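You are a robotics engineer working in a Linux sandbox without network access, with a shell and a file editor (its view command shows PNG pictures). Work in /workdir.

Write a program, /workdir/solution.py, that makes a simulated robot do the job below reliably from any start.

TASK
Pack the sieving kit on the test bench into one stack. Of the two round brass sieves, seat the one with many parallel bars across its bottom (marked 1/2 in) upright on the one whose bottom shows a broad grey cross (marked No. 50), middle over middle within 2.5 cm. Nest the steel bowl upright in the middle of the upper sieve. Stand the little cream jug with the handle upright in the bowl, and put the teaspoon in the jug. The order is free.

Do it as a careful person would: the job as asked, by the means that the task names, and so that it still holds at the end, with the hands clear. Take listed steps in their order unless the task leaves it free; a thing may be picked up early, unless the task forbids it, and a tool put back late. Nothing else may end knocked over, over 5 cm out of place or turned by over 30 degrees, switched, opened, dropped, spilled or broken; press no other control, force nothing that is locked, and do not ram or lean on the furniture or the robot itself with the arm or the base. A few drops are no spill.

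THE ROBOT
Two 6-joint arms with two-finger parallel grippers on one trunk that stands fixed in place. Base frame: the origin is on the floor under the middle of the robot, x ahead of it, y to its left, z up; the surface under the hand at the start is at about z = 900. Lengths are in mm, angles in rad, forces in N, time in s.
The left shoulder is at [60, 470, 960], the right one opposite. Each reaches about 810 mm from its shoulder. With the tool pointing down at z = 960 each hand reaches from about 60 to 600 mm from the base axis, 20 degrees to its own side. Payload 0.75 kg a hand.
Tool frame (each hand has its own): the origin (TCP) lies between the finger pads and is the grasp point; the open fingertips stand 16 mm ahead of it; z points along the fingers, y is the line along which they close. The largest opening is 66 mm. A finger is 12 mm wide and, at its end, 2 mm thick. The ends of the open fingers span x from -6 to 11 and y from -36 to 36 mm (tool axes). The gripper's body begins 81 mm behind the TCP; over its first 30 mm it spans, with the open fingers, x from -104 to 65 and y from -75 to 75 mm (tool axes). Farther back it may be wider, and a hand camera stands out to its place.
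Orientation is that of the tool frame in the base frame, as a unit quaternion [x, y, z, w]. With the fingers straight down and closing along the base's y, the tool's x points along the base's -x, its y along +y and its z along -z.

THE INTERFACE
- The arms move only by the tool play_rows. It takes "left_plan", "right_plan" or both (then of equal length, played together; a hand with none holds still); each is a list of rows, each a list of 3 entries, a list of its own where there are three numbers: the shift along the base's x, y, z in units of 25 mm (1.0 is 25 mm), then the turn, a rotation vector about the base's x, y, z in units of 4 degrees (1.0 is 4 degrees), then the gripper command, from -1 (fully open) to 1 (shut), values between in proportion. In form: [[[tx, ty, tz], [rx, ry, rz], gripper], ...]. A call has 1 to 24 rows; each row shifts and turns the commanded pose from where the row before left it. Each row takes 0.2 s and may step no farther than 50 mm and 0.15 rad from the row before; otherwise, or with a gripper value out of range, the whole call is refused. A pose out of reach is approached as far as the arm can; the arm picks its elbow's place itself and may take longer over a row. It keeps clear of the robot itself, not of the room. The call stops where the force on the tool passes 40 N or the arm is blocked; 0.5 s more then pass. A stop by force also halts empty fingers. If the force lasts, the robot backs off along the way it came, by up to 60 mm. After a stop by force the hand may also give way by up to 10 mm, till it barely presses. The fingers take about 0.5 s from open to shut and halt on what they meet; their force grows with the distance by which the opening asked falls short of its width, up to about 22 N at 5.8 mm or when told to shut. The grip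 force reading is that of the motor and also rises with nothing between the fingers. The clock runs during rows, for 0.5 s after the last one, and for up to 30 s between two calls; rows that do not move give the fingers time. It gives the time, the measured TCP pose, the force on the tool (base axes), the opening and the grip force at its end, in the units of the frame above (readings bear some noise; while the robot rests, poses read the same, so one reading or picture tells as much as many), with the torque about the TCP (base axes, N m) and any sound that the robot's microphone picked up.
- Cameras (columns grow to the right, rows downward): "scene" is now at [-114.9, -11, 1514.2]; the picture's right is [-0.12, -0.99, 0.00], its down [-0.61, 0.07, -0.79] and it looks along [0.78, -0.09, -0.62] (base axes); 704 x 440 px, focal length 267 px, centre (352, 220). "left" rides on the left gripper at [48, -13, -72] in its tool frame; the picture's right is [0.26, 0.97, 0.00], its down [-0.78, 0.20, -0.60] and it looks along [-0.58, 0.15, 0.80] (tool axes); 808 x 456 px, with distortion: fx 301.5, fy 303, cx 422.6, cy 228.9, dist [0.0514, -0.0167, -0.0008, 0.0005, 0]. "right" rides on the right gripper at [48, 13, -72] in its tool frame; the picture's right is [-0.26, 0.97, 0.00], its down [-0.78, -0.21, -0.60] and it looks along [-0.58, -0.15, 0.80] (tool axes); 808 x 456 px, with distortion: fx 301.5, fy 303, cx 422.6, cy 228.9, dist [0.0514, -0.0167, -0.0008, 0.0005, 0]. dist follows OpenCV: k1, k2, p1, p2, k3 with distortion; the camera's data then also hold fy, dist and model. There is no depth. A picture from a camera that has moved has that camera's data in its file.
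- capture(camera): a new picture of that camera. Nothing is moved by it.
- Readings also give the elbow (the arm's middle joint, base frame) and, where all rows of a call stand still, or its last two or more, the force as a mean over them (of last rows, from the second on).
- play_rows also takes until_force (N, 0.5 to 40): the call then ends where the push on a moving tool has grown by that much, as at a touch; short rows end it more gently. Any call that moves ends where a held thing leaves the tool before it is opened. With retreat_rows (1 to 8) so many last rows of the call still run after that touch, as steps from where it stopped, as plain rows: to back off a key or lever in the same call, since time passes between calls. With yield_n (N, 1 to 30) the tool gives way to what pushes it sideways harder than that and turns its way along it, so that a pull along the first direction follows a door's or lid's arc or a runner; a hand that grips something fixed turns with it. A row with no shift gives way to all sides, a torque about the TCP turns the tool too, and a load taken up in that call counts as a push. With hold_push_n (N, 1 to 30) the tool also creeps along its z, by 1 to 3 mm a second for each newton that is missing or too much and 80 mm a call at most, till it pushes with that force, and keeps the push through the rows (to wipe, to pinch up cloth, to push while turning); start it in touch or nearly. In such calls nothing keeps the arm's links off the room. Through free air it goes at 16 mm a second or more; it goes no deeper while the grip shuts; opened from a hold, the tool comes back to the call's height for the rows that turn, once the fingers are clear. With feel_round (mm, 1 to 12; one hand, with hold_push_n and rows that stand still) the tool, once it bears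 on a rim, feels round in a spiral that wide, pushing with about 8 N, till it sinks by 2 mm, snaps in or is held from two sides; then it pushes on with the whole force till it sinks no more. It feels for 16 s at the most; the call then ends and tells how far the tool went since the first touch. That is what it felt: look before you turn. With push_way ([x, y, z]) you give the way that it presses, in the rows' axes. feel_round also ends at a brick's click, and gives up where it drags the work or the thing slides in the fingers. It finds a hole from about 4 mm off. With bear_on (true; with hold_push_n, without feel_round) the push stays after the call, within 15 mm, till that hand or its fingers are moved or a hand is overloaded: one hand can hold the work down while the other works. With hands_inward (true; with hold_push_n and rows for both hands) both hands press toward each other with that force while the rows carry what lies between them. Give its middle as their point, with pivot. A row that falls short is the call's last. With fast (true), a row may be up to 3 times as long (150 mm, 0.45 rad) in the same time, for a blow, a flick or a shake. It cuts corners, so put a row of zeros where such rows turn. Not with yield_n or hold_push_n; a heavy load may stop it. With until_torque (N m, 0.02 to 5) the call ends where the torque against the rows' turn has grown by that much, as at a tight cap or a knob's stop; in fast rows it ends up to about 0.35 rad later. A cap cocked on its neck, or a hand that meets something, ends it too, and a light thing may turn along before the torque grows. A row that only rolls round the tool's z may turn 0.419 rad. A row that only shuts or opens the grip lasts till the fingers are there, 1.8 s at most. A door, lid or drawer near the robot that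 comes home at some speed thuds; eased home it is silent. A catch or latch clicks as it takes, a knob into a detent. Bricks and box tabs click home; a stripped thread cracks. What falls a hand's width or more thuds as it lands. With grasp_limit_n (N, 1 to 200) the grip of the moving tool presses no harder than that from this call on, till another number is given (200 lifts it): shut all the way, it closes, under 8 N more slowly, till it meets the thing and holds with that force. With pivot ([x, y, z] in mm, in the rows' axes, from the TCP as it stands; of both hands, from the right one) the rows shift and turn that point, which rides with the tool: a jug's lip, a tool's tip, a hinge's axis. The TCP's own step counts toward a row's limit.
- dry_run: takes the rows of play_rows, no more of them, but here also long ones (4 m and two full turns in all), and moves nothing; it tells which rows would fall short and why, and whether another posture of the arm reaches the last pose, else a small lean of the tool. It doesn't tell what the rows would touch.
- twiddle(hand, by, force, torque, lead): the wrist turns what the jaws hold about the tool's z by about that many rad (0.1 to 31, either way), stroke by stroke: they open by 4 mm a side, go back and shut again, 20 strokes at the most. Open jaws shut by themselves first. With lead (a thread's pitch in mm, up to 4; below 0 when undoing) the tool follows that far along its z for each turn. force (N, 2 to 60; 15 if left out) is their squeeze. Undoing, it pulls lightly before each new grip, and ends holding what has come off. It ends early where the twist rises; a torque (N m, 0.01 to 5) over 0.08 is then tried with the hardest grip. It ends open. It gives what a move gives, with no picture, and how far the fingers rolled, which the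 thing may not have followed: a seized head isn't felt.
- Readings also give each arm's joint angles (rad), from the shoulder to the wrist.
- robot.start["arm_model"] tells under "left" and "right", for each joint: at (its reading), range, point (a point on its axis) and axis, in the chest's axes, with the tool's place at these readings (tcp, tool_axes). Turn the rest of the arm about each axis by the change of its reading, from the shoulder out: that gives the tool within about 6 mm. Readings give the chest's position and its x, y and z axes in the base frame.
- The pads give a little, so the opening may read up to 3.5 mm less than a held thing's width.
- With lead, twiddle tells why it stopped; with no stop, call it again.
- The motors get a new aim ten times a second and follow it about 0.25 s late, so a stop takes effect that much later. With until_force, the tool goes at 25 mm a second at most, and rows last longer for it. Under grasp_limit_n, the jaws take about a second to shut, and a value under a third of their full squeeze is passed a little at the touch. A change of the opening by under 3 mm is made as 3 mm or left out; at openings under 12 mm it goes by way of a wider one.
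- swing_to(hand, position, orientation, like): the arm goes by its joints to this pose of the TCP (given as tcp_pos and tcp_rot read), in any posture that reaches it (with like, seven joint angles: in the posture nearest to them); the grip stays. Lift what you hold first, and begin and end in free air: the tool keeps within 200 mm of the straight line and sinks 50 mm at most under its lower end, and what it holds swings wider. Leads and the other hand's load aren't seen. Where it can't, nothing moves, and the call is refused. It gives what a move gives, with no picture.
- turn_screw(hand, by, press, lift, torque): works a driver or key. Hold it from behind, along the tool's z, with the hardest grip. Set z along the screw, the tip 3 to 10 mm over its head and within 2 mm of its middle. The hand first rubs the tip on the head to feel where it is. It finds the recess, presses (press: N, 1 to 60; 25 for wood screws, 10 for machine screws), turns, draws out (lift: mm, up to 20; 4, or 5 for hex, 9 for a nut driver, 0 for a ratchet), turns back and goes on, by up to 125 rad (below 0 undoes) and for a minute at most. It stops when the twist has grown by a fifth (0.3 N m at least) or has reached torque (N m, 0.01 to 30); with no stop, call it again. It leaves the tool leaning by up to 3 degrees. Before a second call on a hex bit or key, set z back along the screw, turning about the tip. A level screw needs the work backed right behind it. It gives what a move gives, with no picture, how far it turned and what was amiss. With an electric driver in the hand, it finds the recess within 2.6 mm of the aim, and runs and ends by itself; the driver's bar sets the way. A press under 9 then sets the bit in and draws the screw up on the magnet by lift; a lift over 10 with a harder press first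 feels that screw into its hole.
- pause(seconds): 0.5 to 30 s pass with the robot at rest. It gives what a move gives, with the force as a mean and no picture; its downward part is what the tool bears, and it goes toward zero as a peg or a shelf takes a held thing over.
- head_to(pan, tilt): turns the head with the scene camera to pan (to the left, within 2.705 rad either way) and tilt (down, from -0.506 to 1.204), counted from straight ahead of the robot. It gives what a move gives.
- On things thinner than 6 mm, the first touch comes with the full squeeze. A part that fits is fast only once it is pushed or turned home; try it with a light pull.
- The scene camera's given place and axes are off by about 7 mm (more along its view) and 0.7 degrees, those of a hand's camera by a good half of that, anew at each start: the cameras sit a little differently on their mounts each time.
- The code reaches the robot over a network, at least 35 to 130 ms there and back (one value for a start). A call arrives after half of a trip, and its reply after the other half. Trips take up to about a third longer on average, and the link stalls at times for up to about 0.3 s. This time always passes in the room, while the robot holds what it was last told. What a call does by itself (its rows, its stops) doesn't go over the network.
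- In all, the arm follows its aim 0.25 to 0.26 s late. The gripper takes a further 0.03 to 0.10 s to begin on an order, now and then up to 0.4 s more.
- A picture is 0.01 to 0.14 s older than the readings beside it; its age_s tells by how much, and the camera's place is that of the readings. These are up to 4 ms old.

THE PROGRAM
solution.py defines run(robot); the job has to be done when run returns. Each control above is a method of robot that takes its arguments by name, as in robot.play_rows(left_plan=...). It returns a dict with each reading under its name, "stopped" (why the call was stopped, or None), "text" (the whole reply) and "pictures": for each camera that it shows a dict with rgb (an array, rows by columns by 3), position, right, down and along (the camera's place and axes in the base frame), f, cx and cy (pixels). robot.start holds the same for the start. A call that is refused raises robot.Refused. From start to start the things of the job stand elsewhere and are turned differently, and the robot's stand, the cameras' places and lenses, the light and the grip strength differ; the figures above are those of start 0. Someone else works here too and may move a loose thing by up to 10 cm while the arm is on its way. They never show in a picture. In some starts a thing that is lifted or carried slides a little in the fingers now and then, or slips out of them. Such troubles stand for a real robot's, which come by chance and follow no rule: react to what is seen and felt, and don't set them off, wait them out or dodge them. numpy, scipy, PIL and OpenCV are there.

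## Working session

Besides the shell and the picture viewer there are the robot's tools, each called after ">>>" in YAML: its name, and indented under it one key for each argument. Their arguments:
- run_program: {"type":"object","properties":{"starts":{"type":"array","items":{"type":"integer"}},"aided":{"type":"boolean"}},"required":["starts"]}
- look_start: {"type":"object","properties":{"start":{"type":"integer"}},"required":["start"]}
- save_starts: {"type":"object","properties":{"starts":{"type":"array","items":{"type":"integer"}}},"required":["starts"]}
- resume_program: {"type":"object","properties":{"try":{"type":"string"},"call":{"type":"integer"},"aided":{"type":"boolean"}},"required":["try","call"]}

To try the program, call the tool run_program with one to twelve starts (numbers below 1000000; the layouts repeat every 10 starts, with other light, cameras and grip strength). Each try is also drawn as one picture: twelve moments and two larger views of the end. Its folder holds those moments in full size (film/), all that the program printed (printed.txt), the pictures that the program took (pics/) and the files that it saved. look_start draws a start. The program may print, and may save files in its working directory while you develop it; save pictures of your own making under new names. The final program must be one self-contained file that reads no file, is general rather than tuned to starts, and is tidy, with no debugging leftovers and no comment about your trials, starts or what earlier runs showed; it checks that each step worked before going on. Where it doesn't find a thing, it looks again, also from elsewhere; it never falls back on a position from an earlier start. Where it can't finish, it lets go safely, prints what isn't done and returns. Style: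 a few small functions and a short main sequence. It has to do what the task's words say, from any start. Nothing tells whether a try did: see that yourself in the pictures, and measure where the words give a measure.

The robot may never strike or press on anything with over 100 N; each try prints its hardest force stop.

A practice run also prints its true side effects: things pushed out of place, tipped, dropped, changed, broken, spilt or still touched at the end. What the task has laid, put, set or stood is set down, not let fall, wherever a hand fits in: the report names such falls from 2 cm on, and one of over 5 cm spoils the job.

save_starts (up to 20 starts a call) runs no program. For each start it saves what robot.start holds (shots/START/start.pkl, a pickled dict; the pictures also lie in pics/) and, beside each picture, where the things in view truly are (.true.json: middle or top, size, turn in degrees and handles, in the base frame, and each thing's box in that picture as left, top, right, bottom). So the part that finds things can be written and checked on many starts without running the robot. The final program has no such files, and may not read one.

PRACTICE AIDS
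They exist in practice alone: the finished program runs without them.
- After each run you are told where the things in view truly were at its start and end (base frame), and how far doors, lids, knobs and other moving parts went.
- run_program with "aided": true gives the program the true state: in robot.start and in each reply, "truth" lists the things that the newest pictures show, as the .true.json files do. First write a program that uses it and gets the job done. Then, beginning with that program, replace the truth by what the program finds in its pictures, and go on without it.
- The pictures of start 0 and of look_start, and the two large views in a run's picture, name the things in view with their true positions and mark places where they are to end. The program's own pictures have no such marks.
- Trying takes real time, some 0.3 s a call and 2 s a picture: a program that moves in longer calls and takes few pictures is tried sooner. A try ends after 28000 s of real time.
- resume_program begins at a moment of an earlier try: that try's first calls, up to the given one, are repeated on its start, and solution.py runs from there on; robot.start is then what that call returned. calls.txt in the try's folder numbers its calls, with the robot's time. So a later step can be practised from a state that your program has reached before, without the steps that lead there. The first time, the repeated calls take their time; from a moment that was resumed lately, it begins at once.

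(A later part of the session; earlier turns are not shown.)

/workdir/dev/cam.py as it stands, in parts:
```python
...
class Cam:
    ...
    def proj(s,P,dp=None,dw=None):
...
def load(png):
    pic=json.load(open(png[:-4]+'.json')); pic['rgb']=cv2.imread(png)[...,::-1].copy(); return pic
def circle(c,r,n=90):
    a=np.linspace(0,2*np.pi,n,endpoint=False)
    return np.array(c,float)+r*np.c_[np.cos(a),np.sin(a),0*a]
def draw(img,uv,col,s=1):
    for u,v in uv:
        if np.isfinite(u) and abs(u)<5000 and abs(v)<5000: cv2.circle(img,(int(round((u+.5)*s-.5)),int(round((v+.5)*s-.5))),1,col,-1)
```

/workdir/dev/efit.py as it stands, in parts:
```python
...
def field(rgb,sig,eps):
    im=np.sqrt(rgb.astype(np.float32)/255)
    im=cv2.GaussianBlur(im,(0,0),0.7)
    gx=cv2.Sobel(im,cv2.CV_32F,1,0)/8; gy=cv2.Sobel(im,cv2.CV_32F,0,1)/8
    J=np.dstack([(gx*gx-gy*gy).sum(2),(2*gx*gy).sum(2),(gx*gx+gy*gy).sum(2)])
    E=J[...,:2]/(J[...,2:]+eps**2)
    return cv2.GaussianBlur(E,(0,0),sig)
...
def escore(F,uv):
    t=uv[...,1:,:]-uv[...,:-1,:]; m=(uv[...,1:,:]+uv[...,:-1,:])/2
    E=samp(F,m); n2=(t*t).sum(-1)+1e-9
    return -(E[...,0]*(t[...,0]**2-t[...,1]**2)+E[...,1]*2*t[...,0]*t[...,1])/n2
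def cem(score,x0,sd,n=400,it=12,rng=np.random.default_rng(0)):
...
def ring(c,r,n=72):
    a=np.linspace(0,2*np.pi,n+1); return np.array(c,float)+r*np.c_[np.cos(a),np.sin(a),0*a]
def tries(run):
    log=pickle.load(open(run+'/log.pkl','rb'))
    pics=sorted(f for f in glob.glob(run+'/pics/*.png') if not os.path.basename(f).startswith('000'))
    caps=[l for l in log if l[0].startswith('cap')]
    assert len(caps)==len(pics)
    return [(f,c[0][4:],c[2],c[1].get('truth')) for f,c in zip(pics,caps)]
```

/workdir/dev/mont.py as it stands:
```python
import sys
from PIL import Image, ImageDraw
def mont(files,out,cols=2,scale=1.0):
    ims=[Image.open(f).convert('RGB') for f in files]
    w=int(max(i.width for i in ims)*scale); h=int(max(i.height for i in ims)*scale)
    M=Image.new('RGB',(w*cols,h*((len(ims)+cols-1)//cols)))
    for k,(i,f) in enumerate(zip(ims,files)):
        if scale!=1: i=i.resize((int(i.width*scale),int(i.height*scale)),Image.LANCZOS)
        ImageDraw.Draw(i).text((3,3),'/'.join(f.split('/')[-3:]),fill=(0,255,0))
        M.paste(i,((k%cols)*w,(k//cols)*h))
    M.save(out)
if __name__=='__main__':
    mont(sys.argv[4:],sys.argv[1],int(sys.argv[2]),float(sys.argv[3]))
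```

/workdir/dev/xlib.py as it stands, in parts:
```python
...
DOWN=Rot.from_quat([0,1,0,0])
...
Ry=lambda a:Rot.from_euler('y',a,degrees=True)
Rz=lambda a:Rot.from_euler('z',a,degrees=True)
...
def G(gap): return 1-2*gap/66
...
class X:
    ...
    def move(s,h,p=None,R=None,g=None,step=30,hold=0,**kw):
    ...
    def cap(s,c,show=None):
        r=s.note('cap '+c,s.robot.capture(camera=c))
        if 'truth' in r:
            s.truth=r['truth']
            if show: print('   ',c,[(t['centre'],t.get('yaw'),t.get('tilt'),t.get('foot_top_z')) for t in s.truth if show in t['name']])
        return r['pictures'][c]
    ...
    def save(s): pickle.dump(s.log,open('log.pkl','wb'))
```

View /tmp/a.png

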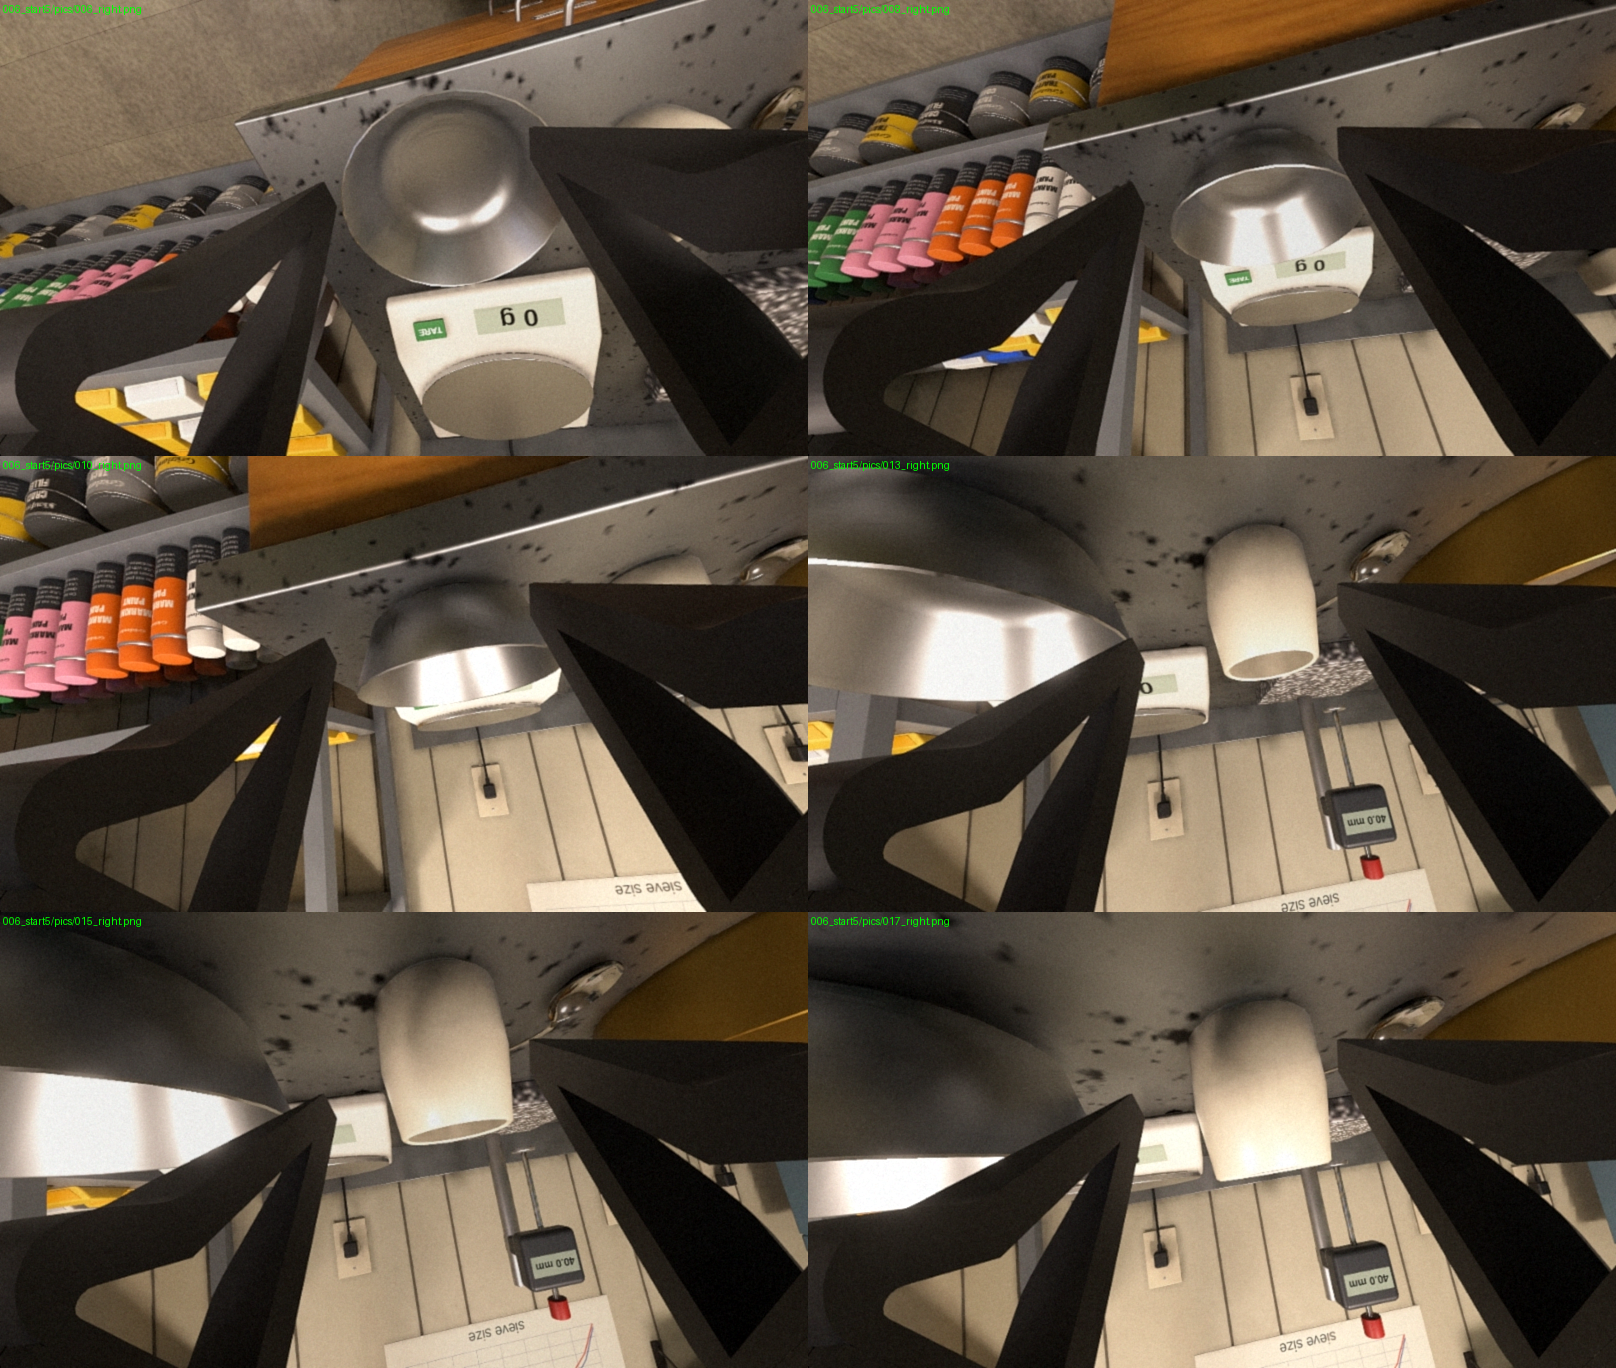

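View /tmp/b.png

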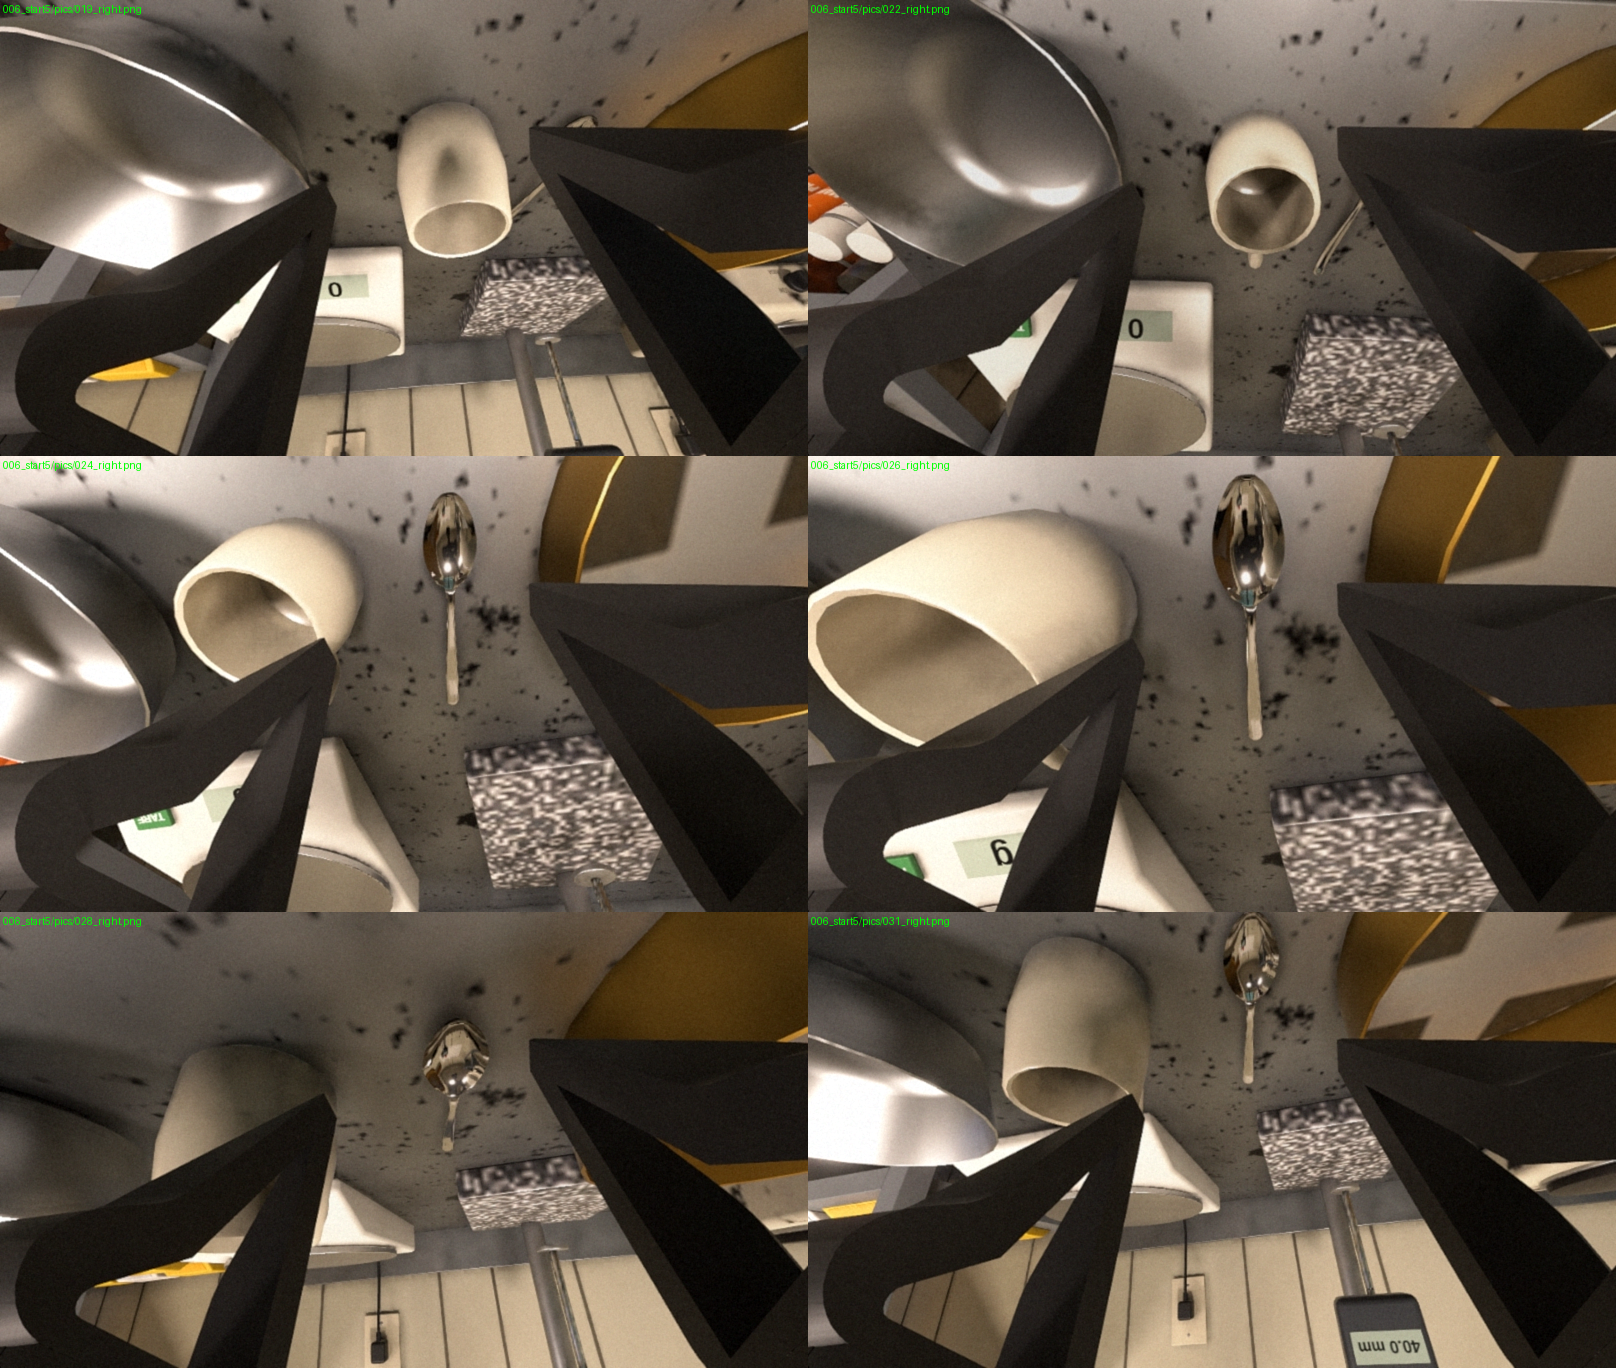

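```bash
cd /workdir; cat > /tmp/p.py <<'EOF'
import sys; sys.path.insert(0,'/workdir/dev')
from efit import *
from mont import mont
from scipy.optimize import minimize
np.set_printoptions(precision=1,suppress=True,linewidth=200)
T={os.path.basename(f)[:3]:(f,r) for f,h,r,_ in tries('/workdir/runs/006_start5')}
def outline(prof,c,pr):
    P=np.concatenate([ring([c[0],c[1],900+z],r,48)[:-1] for z,r in prof]); uv=pr(P).astype(np.float32)
    h=uv[cv2.convexHull(uv,returnPoints=False)[:,0]]; h=np.vstack([h,h[:1]])
    s=np.r_[0,np.cumsum(np.linalg.norm(np.diff(h,axis=0),axis=1))]; t=np.linspace(0,s[-1],121)
    return np.c_[np.interp(t,s,h[:,0]),np.interp(t,s,h[:,1])]
def go(keys,c,zs,rs,rimoff,name):
    V=[]
    for k in keys:
        f,r=T[k]; cam=Cam(load(f)); V.append((cam,np.array(r['right_tcp_pos']),[field(cam.rgb,s,0.03) for s in(4,2,1)]))
    def curves(i,x,prof):
        cam,tcp,_=V[i]; R=Rot.from_rotvec(np.radians(x[3:])).as_matrix()
        pr=lambda P:cam.proj((P-tcp-x[:3])@R+tcp)
        return [outline(prof,c,pr),pr(ring([c[0],c[1],900+prof[-1][0]],prof[-1][1]-rimoff))]
    x0=np.array([3.4,-2.9,1,-1.2,0,1.1]); X=[x0.copy() for _ in keys]; rs=np.array(rs,float)
    def sc(i,x,rs,l): return sum(escore(V[i][2][l],u).sum() for u in curves(i,x,list(zip(zs,rs))))-(((x-x0)/[3,3,3,.7,.7,.7])**2).sum()
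    for l in (0,1,1,2,2):
        for i in range(len(V)):
            X[i]=cem(lambda Y,u:np.array([sc(i,y,rs,l) for y in Y]),X[i],np.array([2,2,2,.4,.4,.4])/(1+l),n=100,it=6)[0]
        rs,b=cem(lambda Y,u:np.array([sum(sc(i,X[i],y,l) for i in range(len(V))) for y in Y]),rs,np.ones(len(rs))*2/(1+l),n=100,it=6)
        print(rs,b)
    print(np.array(X))
    out=[]
    for i,k in enumerate(keys):
        im=cv2.resize(V[i][0].rgb,None,fx=2,fy=2,interpolation=cv2.INTER_CUBIC)
        for u in curves(i,X[i],list(zip(zs,rs))): draw(im,u,(0,255,0),2)
        cv2.imwrite(f'/tmp/p_{name}{k}.png',im[40:640,620:1180,::-1]); out.append(f'/tmp/p_{name}{k}.png')
    return out
o=go(['013','015','017','019','022'],(398.5,-250),[0,4,15,30,45,60,75],[23,26,30,31.5,31,29,26],2,'j')
o+=go(['006','008','010'],(388,-403),[0,5,12,30,61],[35,48,55,64,77],0,'b')
mont(o,'/tmp/a.png',4,0.75)
EOF
time python3 /tmp/p.py
```

```text
[25.1 27.3 30.  31.7 31.1 27.2 26.8] 371.6856031401669
[24.9 28.2 30.1 32.  31.4 26.8 26.8] 549.6978929140682
[24.8 28.4 30.3 31.9 31.6 25.6 26.9] 551.7914426806051
[24.2 28.7 30.4 32.  31.6 26.2 26.9] 674.200712917655
[23.  28.9 30.5 31.9 31.7 26.6 26.9] 676.1321311236301
[[ 6.1 -3.2  0.6 -1.4 -0.5  1. ]
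 [ 7.5 -2.6  2.  -1.6 -0.2  0.9]
 [ 6.9 -2.5  0.9 -1.3 -1.2  1.1]
 [ 5.5 -2.8 -1.1 -1.2 -0.2  1.1]
 [ 4.3 -2.8  0.2 -1.3  0.8  1. ]]
[38.8 58.8 54.3 57.4 77. ] 136.558677110092
[38.9 59.1 54.5 57.4 77. ] 207.59128251602678
[38.  59.2 54.2 57.2 77. ] 207.60111794842493
[38.2 59.3 54.8 57.4 76.9] 265.4058588268573
[37.2 59.4 53.4 57.7 76.9] 265.54944566531736
[[ 2.9 -3.1 -0.5 -1.   0.3  1.1]
 [ 4.  -3.4  2.  -1.6  0.4  0.9]
 [ 4.1 -4.1  4.4 -1.5  0.5  0.7]]
real	0m26.310s
user	0m25.450s
sys	0m0.283s
```

View /tmp/a.png

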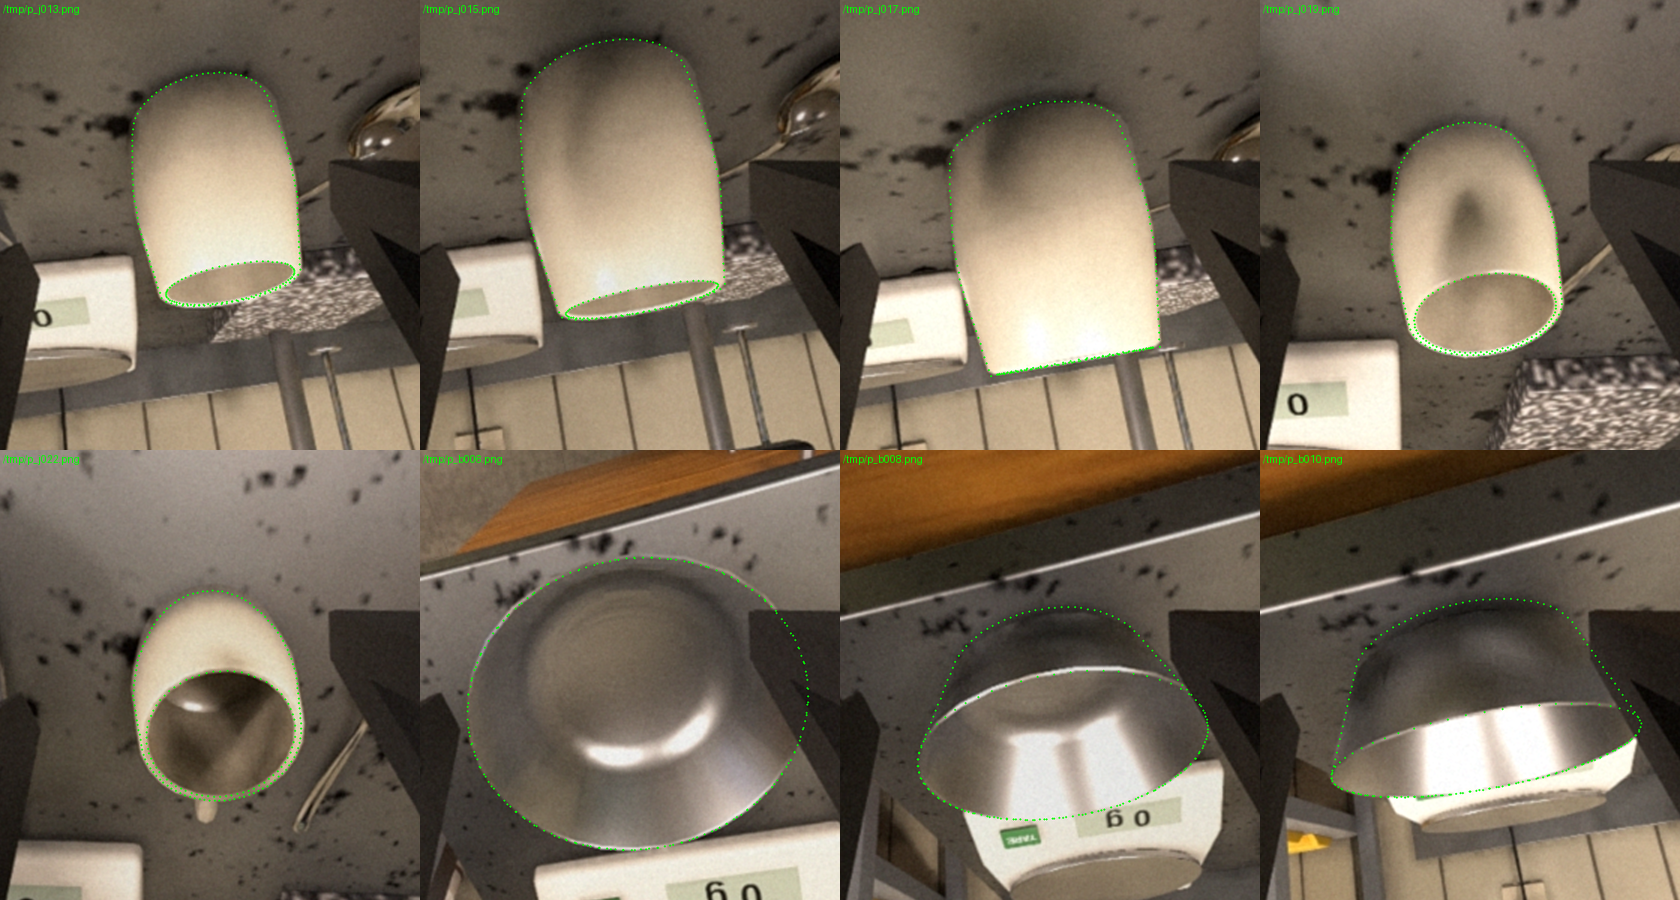

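```bash
cd /workdir; cat > solution.py <<'EOF'
import sys; sys.path.insert(0,'/workdir/dev')
from xlib import *
def run(robot):
    x=X(robot)
    robot.head_to(pan=-0.1,tilt=0.6)
    x.move('left',[250,470,1160],DOWN); x.move('right',[330,-120,1060],DOWN,g=G(20))
    x.move('left',[330,120,1100],Rz(-90)*Ry(-55)*DOWN); 
    for yaw in (0,90,180,-90):
        if yaw==-90: x.move('right',R=Rz(90)*DOWN); x.move('right',R=DOWN)
        x.move('right',R=Rz(yaw)*DOWN,hold=1); x.cap('left'); x.cap('scene')
    x.save()
EOF
```

```text
(no output)
```

>>> run_program:
  starts: [5]
  aided: true

```text
start 5: the program ran to its end; ended at 27 s after 18 calls; force stops 0; side effects: none; picture: runs/007_start5/film.png
truly, at the start (base frame, mm): test sieve middle [427.0, 200.0, 926.0], turned -90.0 degrees; test sieve middle [423.0, -19.0, 926.0], turned -89.0 degrees; weighing bowl middle [388.0, -403.0, 930.0], turned 41.0 degrees; creamer jug middle [412.0, -250.0, 937.0], turned 0.0 degrees; teaspoon middle [445.0, -174.0, 907.0], turned 171.0 degrees; pan of damp stone middle [410.0, 440.0, 952.0], turned -87.0 degrees; pan of damp stone middle [410.0, 440.0, 917.0], turned -90.0 degrees; tin of asphalt binder middle [410.0, 610.0, 927.0], turned 0.0 degrees; sample cup middle [560.0, 440.0, 955.0], turned 0.0 degrees; sample oven power switch middle [506.0, 665.0, 957.0], turned to -12.0 degrees (shut -12.0, open 12.0); asphalt core middle [410.0, 720.0, 931.0], turned 0.0 degrees; sample oven door middle [495.0, 773.0, 1137.0], turned to 0.0 degrees (shut 0.0, open 110.0); gauge plunger middle [655.0, -100.0, 1093.0], slid to -0.0 (shut 0.0, open 75.0); bench balance tare key middle [549.0, -455.0, 938.0], slid to -0.0 (shut 0.0, open 3.0)
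truly, at the end (base frame, mm): test sieve middle [427.0, 200.0, 926.0], turned -90.0 degrees; test sieve middle [423.0, -19.0, 926.0], turned -89.0 degrees; weighing bowl middle [388.0, -403.0, 930.0], turned 41.0 degrees; creamer jug middle [412.0, -250.0, 937.0], turned 0.0 degrees; teaspoon middle [445.0, -174.0, 907.0], turned 171.0 degrees; hot plate dial middle [584.0, 185.0, 939.0], turned to 0.0 degrees (shut 0.0, open 140.0); gauge plunger middle [655.0, -100.0, 1093.0], slid to -0.0 (shut 0.0, open 75.0); pan of damp stone middle [410.0, 440.0, 952.0], turned -87.0 degrees; core height gauge middle [680.0, -100.0, 1040.0], turned -90.0 degrees; pan of damp stone middle [410.0, 440.0, 917.0], turned -90.0 degrees; bags drawer middle [490.0, -200.0, 696.0], slid to 0.0 (shut 0.0, open 368.0); bench balance tare key middle [549.0, -455.0, 938.0], slid to -0.0 (shut 0.0, open 3.0); sample cup middle [560.0, 440.0, 955.0], turned 0.0 degrees; hot plate middle [710.0, 230.0, 942.0], turned -90.0 degrees; bench balance middle [660.0, -390.0, 929.0], turned -90.0 degrees
truly, parts that move: sample oven power switch turns from -12 (shut) to 12 (open) degrees: -12 at the start, -12 to -12 on the way, -12 at the end; sample oven door turns from 0 (shut) to 110 (open) degrees: 0 at the start, 0 to 0 on the way, 0 at the end; gauge plunger slides from 0 (shut) to 75 (open) mm: -0 at the start, -0 to -0 on the way, -0 at the end; bench balance tare key slides from 0 (shut) to 3 (open) mm: -0 at the start, -0 to -0 on the way, -0 at the end; bags drawer slides from 0 (shut) to 368 (open) mm: 0 at the start, 0 to 0 on the way, 0 at the end; hot plate dial turns from 0 (shut) to 140 (open) degrees: 0 at the start, 0 to 0 on the way, 0 at the end
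left cmd [ 250.  470. 1160.] err [ 4.4 -0.3  1. ] [0.1 0.1 0.2] F [9.4, 1.4, 8.9] T [0.05, -0.42, 0.0] gap 66.0 0.0 None 2.3 []
right cmd [ 330. -120. 1060.] err [-1.6 -3.2 -1.1] [-0.3  0.2  0. ] F [-3.3, -4.5, -0.5] T [-0.3, 0.31, 0.01] gap 20.2 0.0 None 4.3 []
left cmd [ 330.  120. 1100.] err [-2.   5.9 -4.7] [0.4 0.6 0.3] F [-9.3, 8.9, -3.5] T [0.23, 0.18, -0.33] gap 66.0 0.0 None 7.8 []
right cmd [ 330. -120. 1060.] err [-1.  -1.9 -1.4] [0. 0. 0.] F [0.2, -0.6, 1.7] T [-0.21, 0.2, 0.04] gap 20.2 0.0 None 8.8 []
right cmd [ 330. -120. 1060.] err [-1.3 -2.1 -0.6] [ 0.2  1.  -0.3] F [-6.5, -7.8, -4.7] T [-0.13, 0.03, -0.03] gap 20.2 0.0 None 12.5 []
right cmd [ 330. -120. 1060.] err [-0.8 -2.   0.1] [-1.4  1.1 -0.1] F [-12.3, -16.7, -11.1] T [0.33, -0.16, -0.01] gap 20.2 0.0 None 16.2 []
right cmd [ 330. -120. 1060.] err [ 0.3  0.1 -3.1] [-0.4  1.4  0.6] F [4.1, 7.6, 6.4] T [-0.18, 0.02, 0.02] gap 20.2 0.1 None 19.7 []
right cmd [ 330. -120. 1060.] err [ 1.2  0.1 -9.8] [-1.   0.6  0.5] F [-2.7, -3.2, -6.1] T [0.25, -0.26, 0.02] gap 20.2 0.0 None 23.1 []
right cmd [ 330. -120. 1060.] err [-0.3 -1.6 -3.6] [-1.9  0.4  0.2] F [-7.5, -10.4, -7.4] T [0.27, -0.06, 0.09] gap 20.2 0.1 None 26.6 []
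```

```bash
cd /workdir; cat > /tmp/g.py <<'EOF'
import sys; sys.path.insert(0,'/workdir/dev')
from efit import *
from mont import mont
out=[]
for f,h,r,_ in tries('/workdir/runs/007_start5'):
    if h!='left': continue
    c=Cam(load(f)); p=np.array(r['right_tcp_pos'])+[3,-3,-4]
    X,Z=np.meshgrid(np.arange(-130,130,1/3),np.arange(230,-40,-1/3))
    P=np.stack([p[0]+X,p[1]+0*X,p[2]+Z],-1)
    im=cv2.remap(c.rgb,c.proj(P).astype(np.float32),None,cv2.INTER_CUBIC)
    im=(255*(im/255.)**0.6).astype(np.uint8)
    for x in range(-120,130,20):
        for z in range(-20,230,20): cv2.circle(im,((x+130)*3,(230-z)*3),2,(255,0,0) if x==0 or z==0 else (0,255,0),-1)
    o='/tmp/g_'+os.path.basename(f); cv2.imwrite(o,im[...,::-1]); out.append(o)
mont(out,'/tmp/a.png',2,0.9)
EOF
python3 /tmp/g.py
```

```text
(no output)
```

View /tmp/a.png

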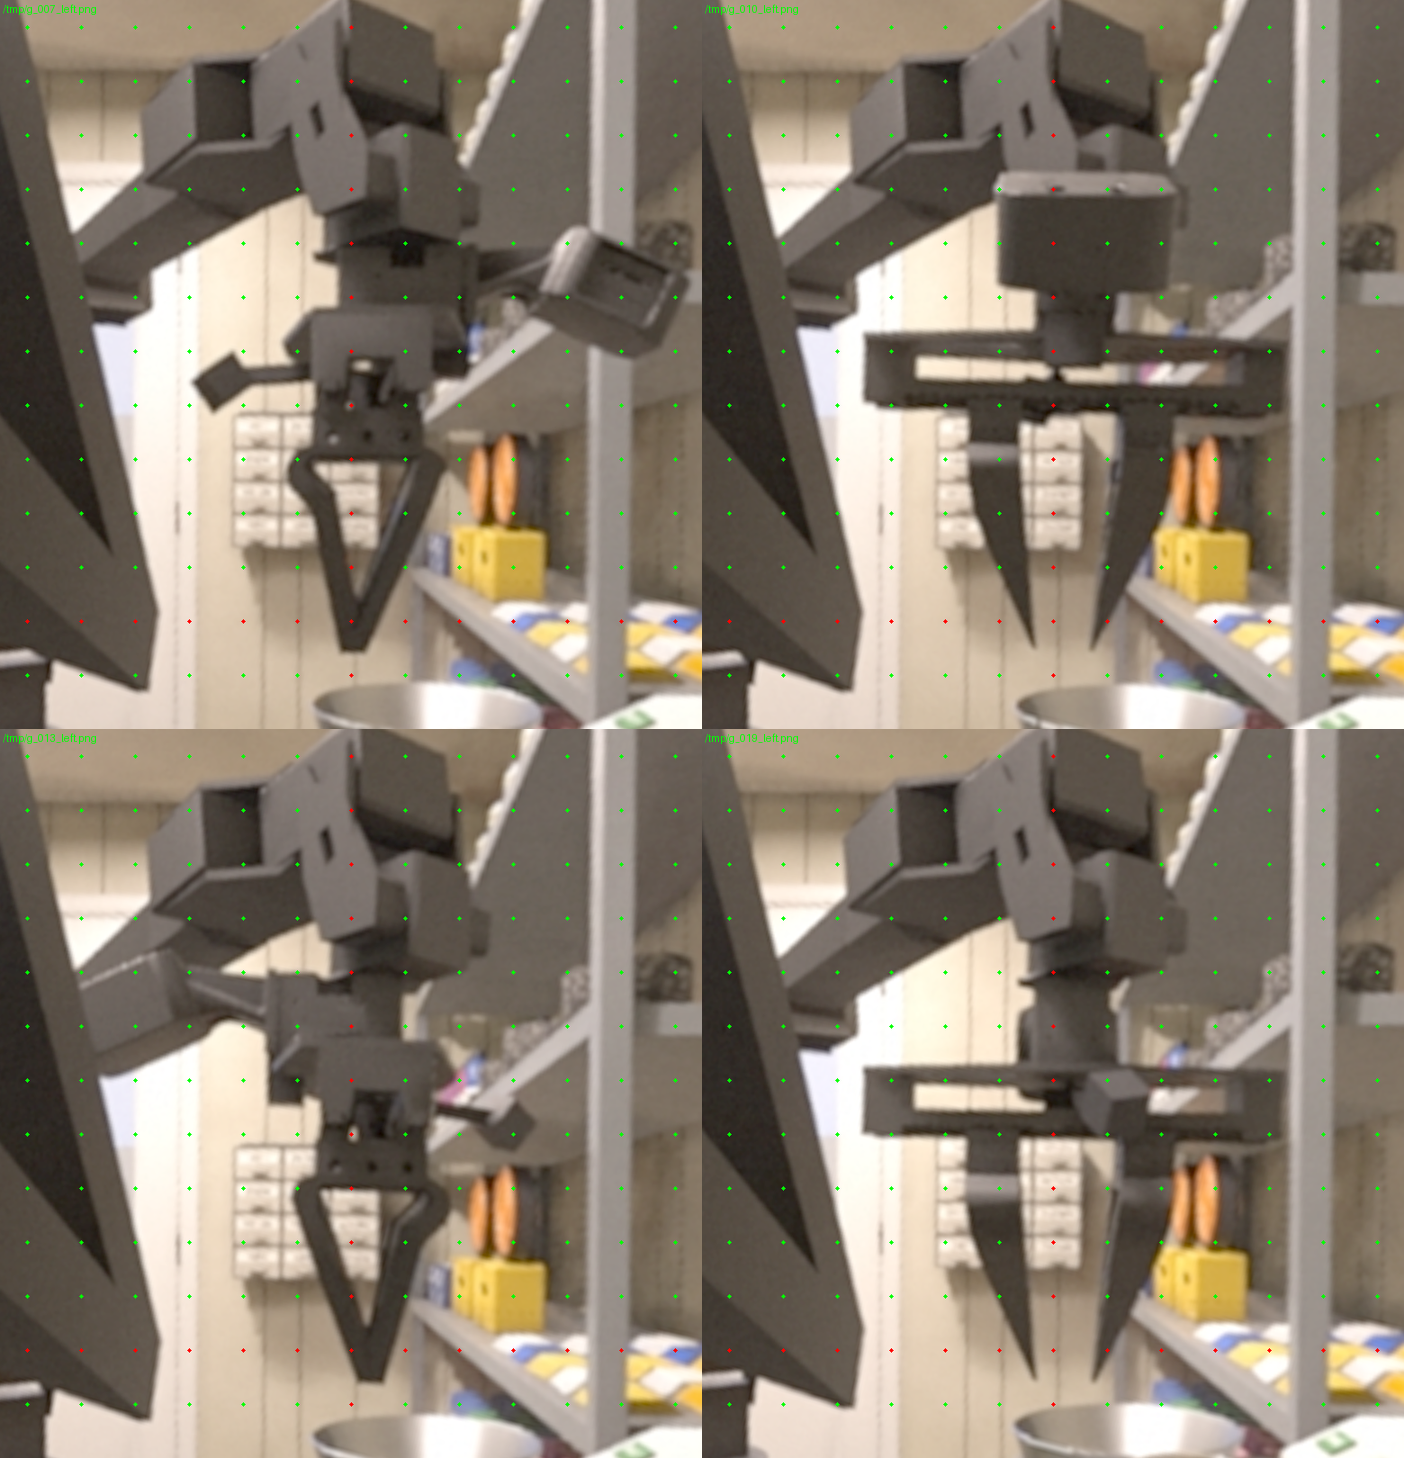

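>>> save_starts:
  starts: [20,21,22,23,24,25,26,27,28,29,30,31,32,33,34,35,36,37,38,39]

```text
shots/20: start.pkl, pics/000_scene.true.json, pics/000_right.true.json, pics/000_left.true.json
shots/21: start.pkl, pics/000_scene.true.json, pics/000_right.true.json, pics/000_left.true.json
shots/22: start.pkl, pics/000_scene.true.json, pics/000_right.true.json, pics/000_left.true.json
shots/23: start.pkl, pics/000_scene.true.json, pics/000_right.true.json, pics/000_left.true.json
shots/24: start.pkl, pics/000_scene.true.json, pics/000_right.true.json, pics/000_left.true.json
shots/25: start.pkl, pics/000_scene.true.json, pics/000_right.true.json, pics/000_left.true.json
shots/26: start.pkl, pics/000_scene.true.json, pics/000_right.true.json, pics/000_left.true.json
shots/27: start.pkl, pics/000_scene.true.json, pics/000_right.true.json, pics/000_left.true.json
shots/28: start.pkl, pics/000_scene.true.json, pics/000_right.true.json, pics/000_left.true.json
shots/29: start.pkl, pics/000_scene.true.json, pics/000_right.true.json, pics/000_left.true.json
shots/30: start.pkl, pics/000_scene.true.json, pics/000_right.true.json, pics/000_left.true.json
shots/31: start.pkl, pics/000_scene.true.json, pics/000_right.true.json, pics/000_left.true.json
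shots/32: start.pkl, pics/000_scene.true.json, pics/000_right.true.json, pics/000_left.true.json
shots/33: start.pkl, pics/000_scene.true.json, pics/000_right.true.json, pics/000_left.true.json
shots/34: start.pkl, pics/000_scene.true.json, pics/000_right.true.json, pics/000_left.true.json
shots/35: start.pkl, pics/000_scene.true.json, pics/000_right.true.json, pics/000_left.true.json
shots/36: start.pkl, pics/000_scene.true.json, pics/000_right.true.json, pics/000_left.true.json
shots/37: start.pkl, pics/000_scene.true.json, pics/000_right.true.json, pics/000_left.true.json
shots/38: start.pkl, pics/000_scene.true.json, pics/000_right.true.json, pics/000_left.true.json
shots/39: start.pkl, pics/000_scene.true.json, pics/000_right.true.json, pics/000_left.true.json
```

```bash
cd /workdir; cat > /tmp/r.py <<'EOF'
import sys; sys.path.insert(0,'/workdir/dev')
from efit import *
rows=[]
for s in range(20):
    c=Cam(load(f'/workdir/shots/{s}/pics/000_scene.png'))
    Y,X=np.meshgrid(np.arange(60,-330,-1.),np.arange(620,300,-1.))
    im=cv2.remap(c.rgb,c.proj(np.stack([X,Y,0*X+905],-1)).astype(np.float32),None,cv2.INTER_CUBIC)
    rows.append(im)
M=np.vstack([np.hstack(rows[i:i+4]) for i in range(0,20,4)])
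cv2.imwrite('/tmp/a.png',M[...,::-1])
EOF
python3 /tmp/r.py
```

```text
(no output)
```

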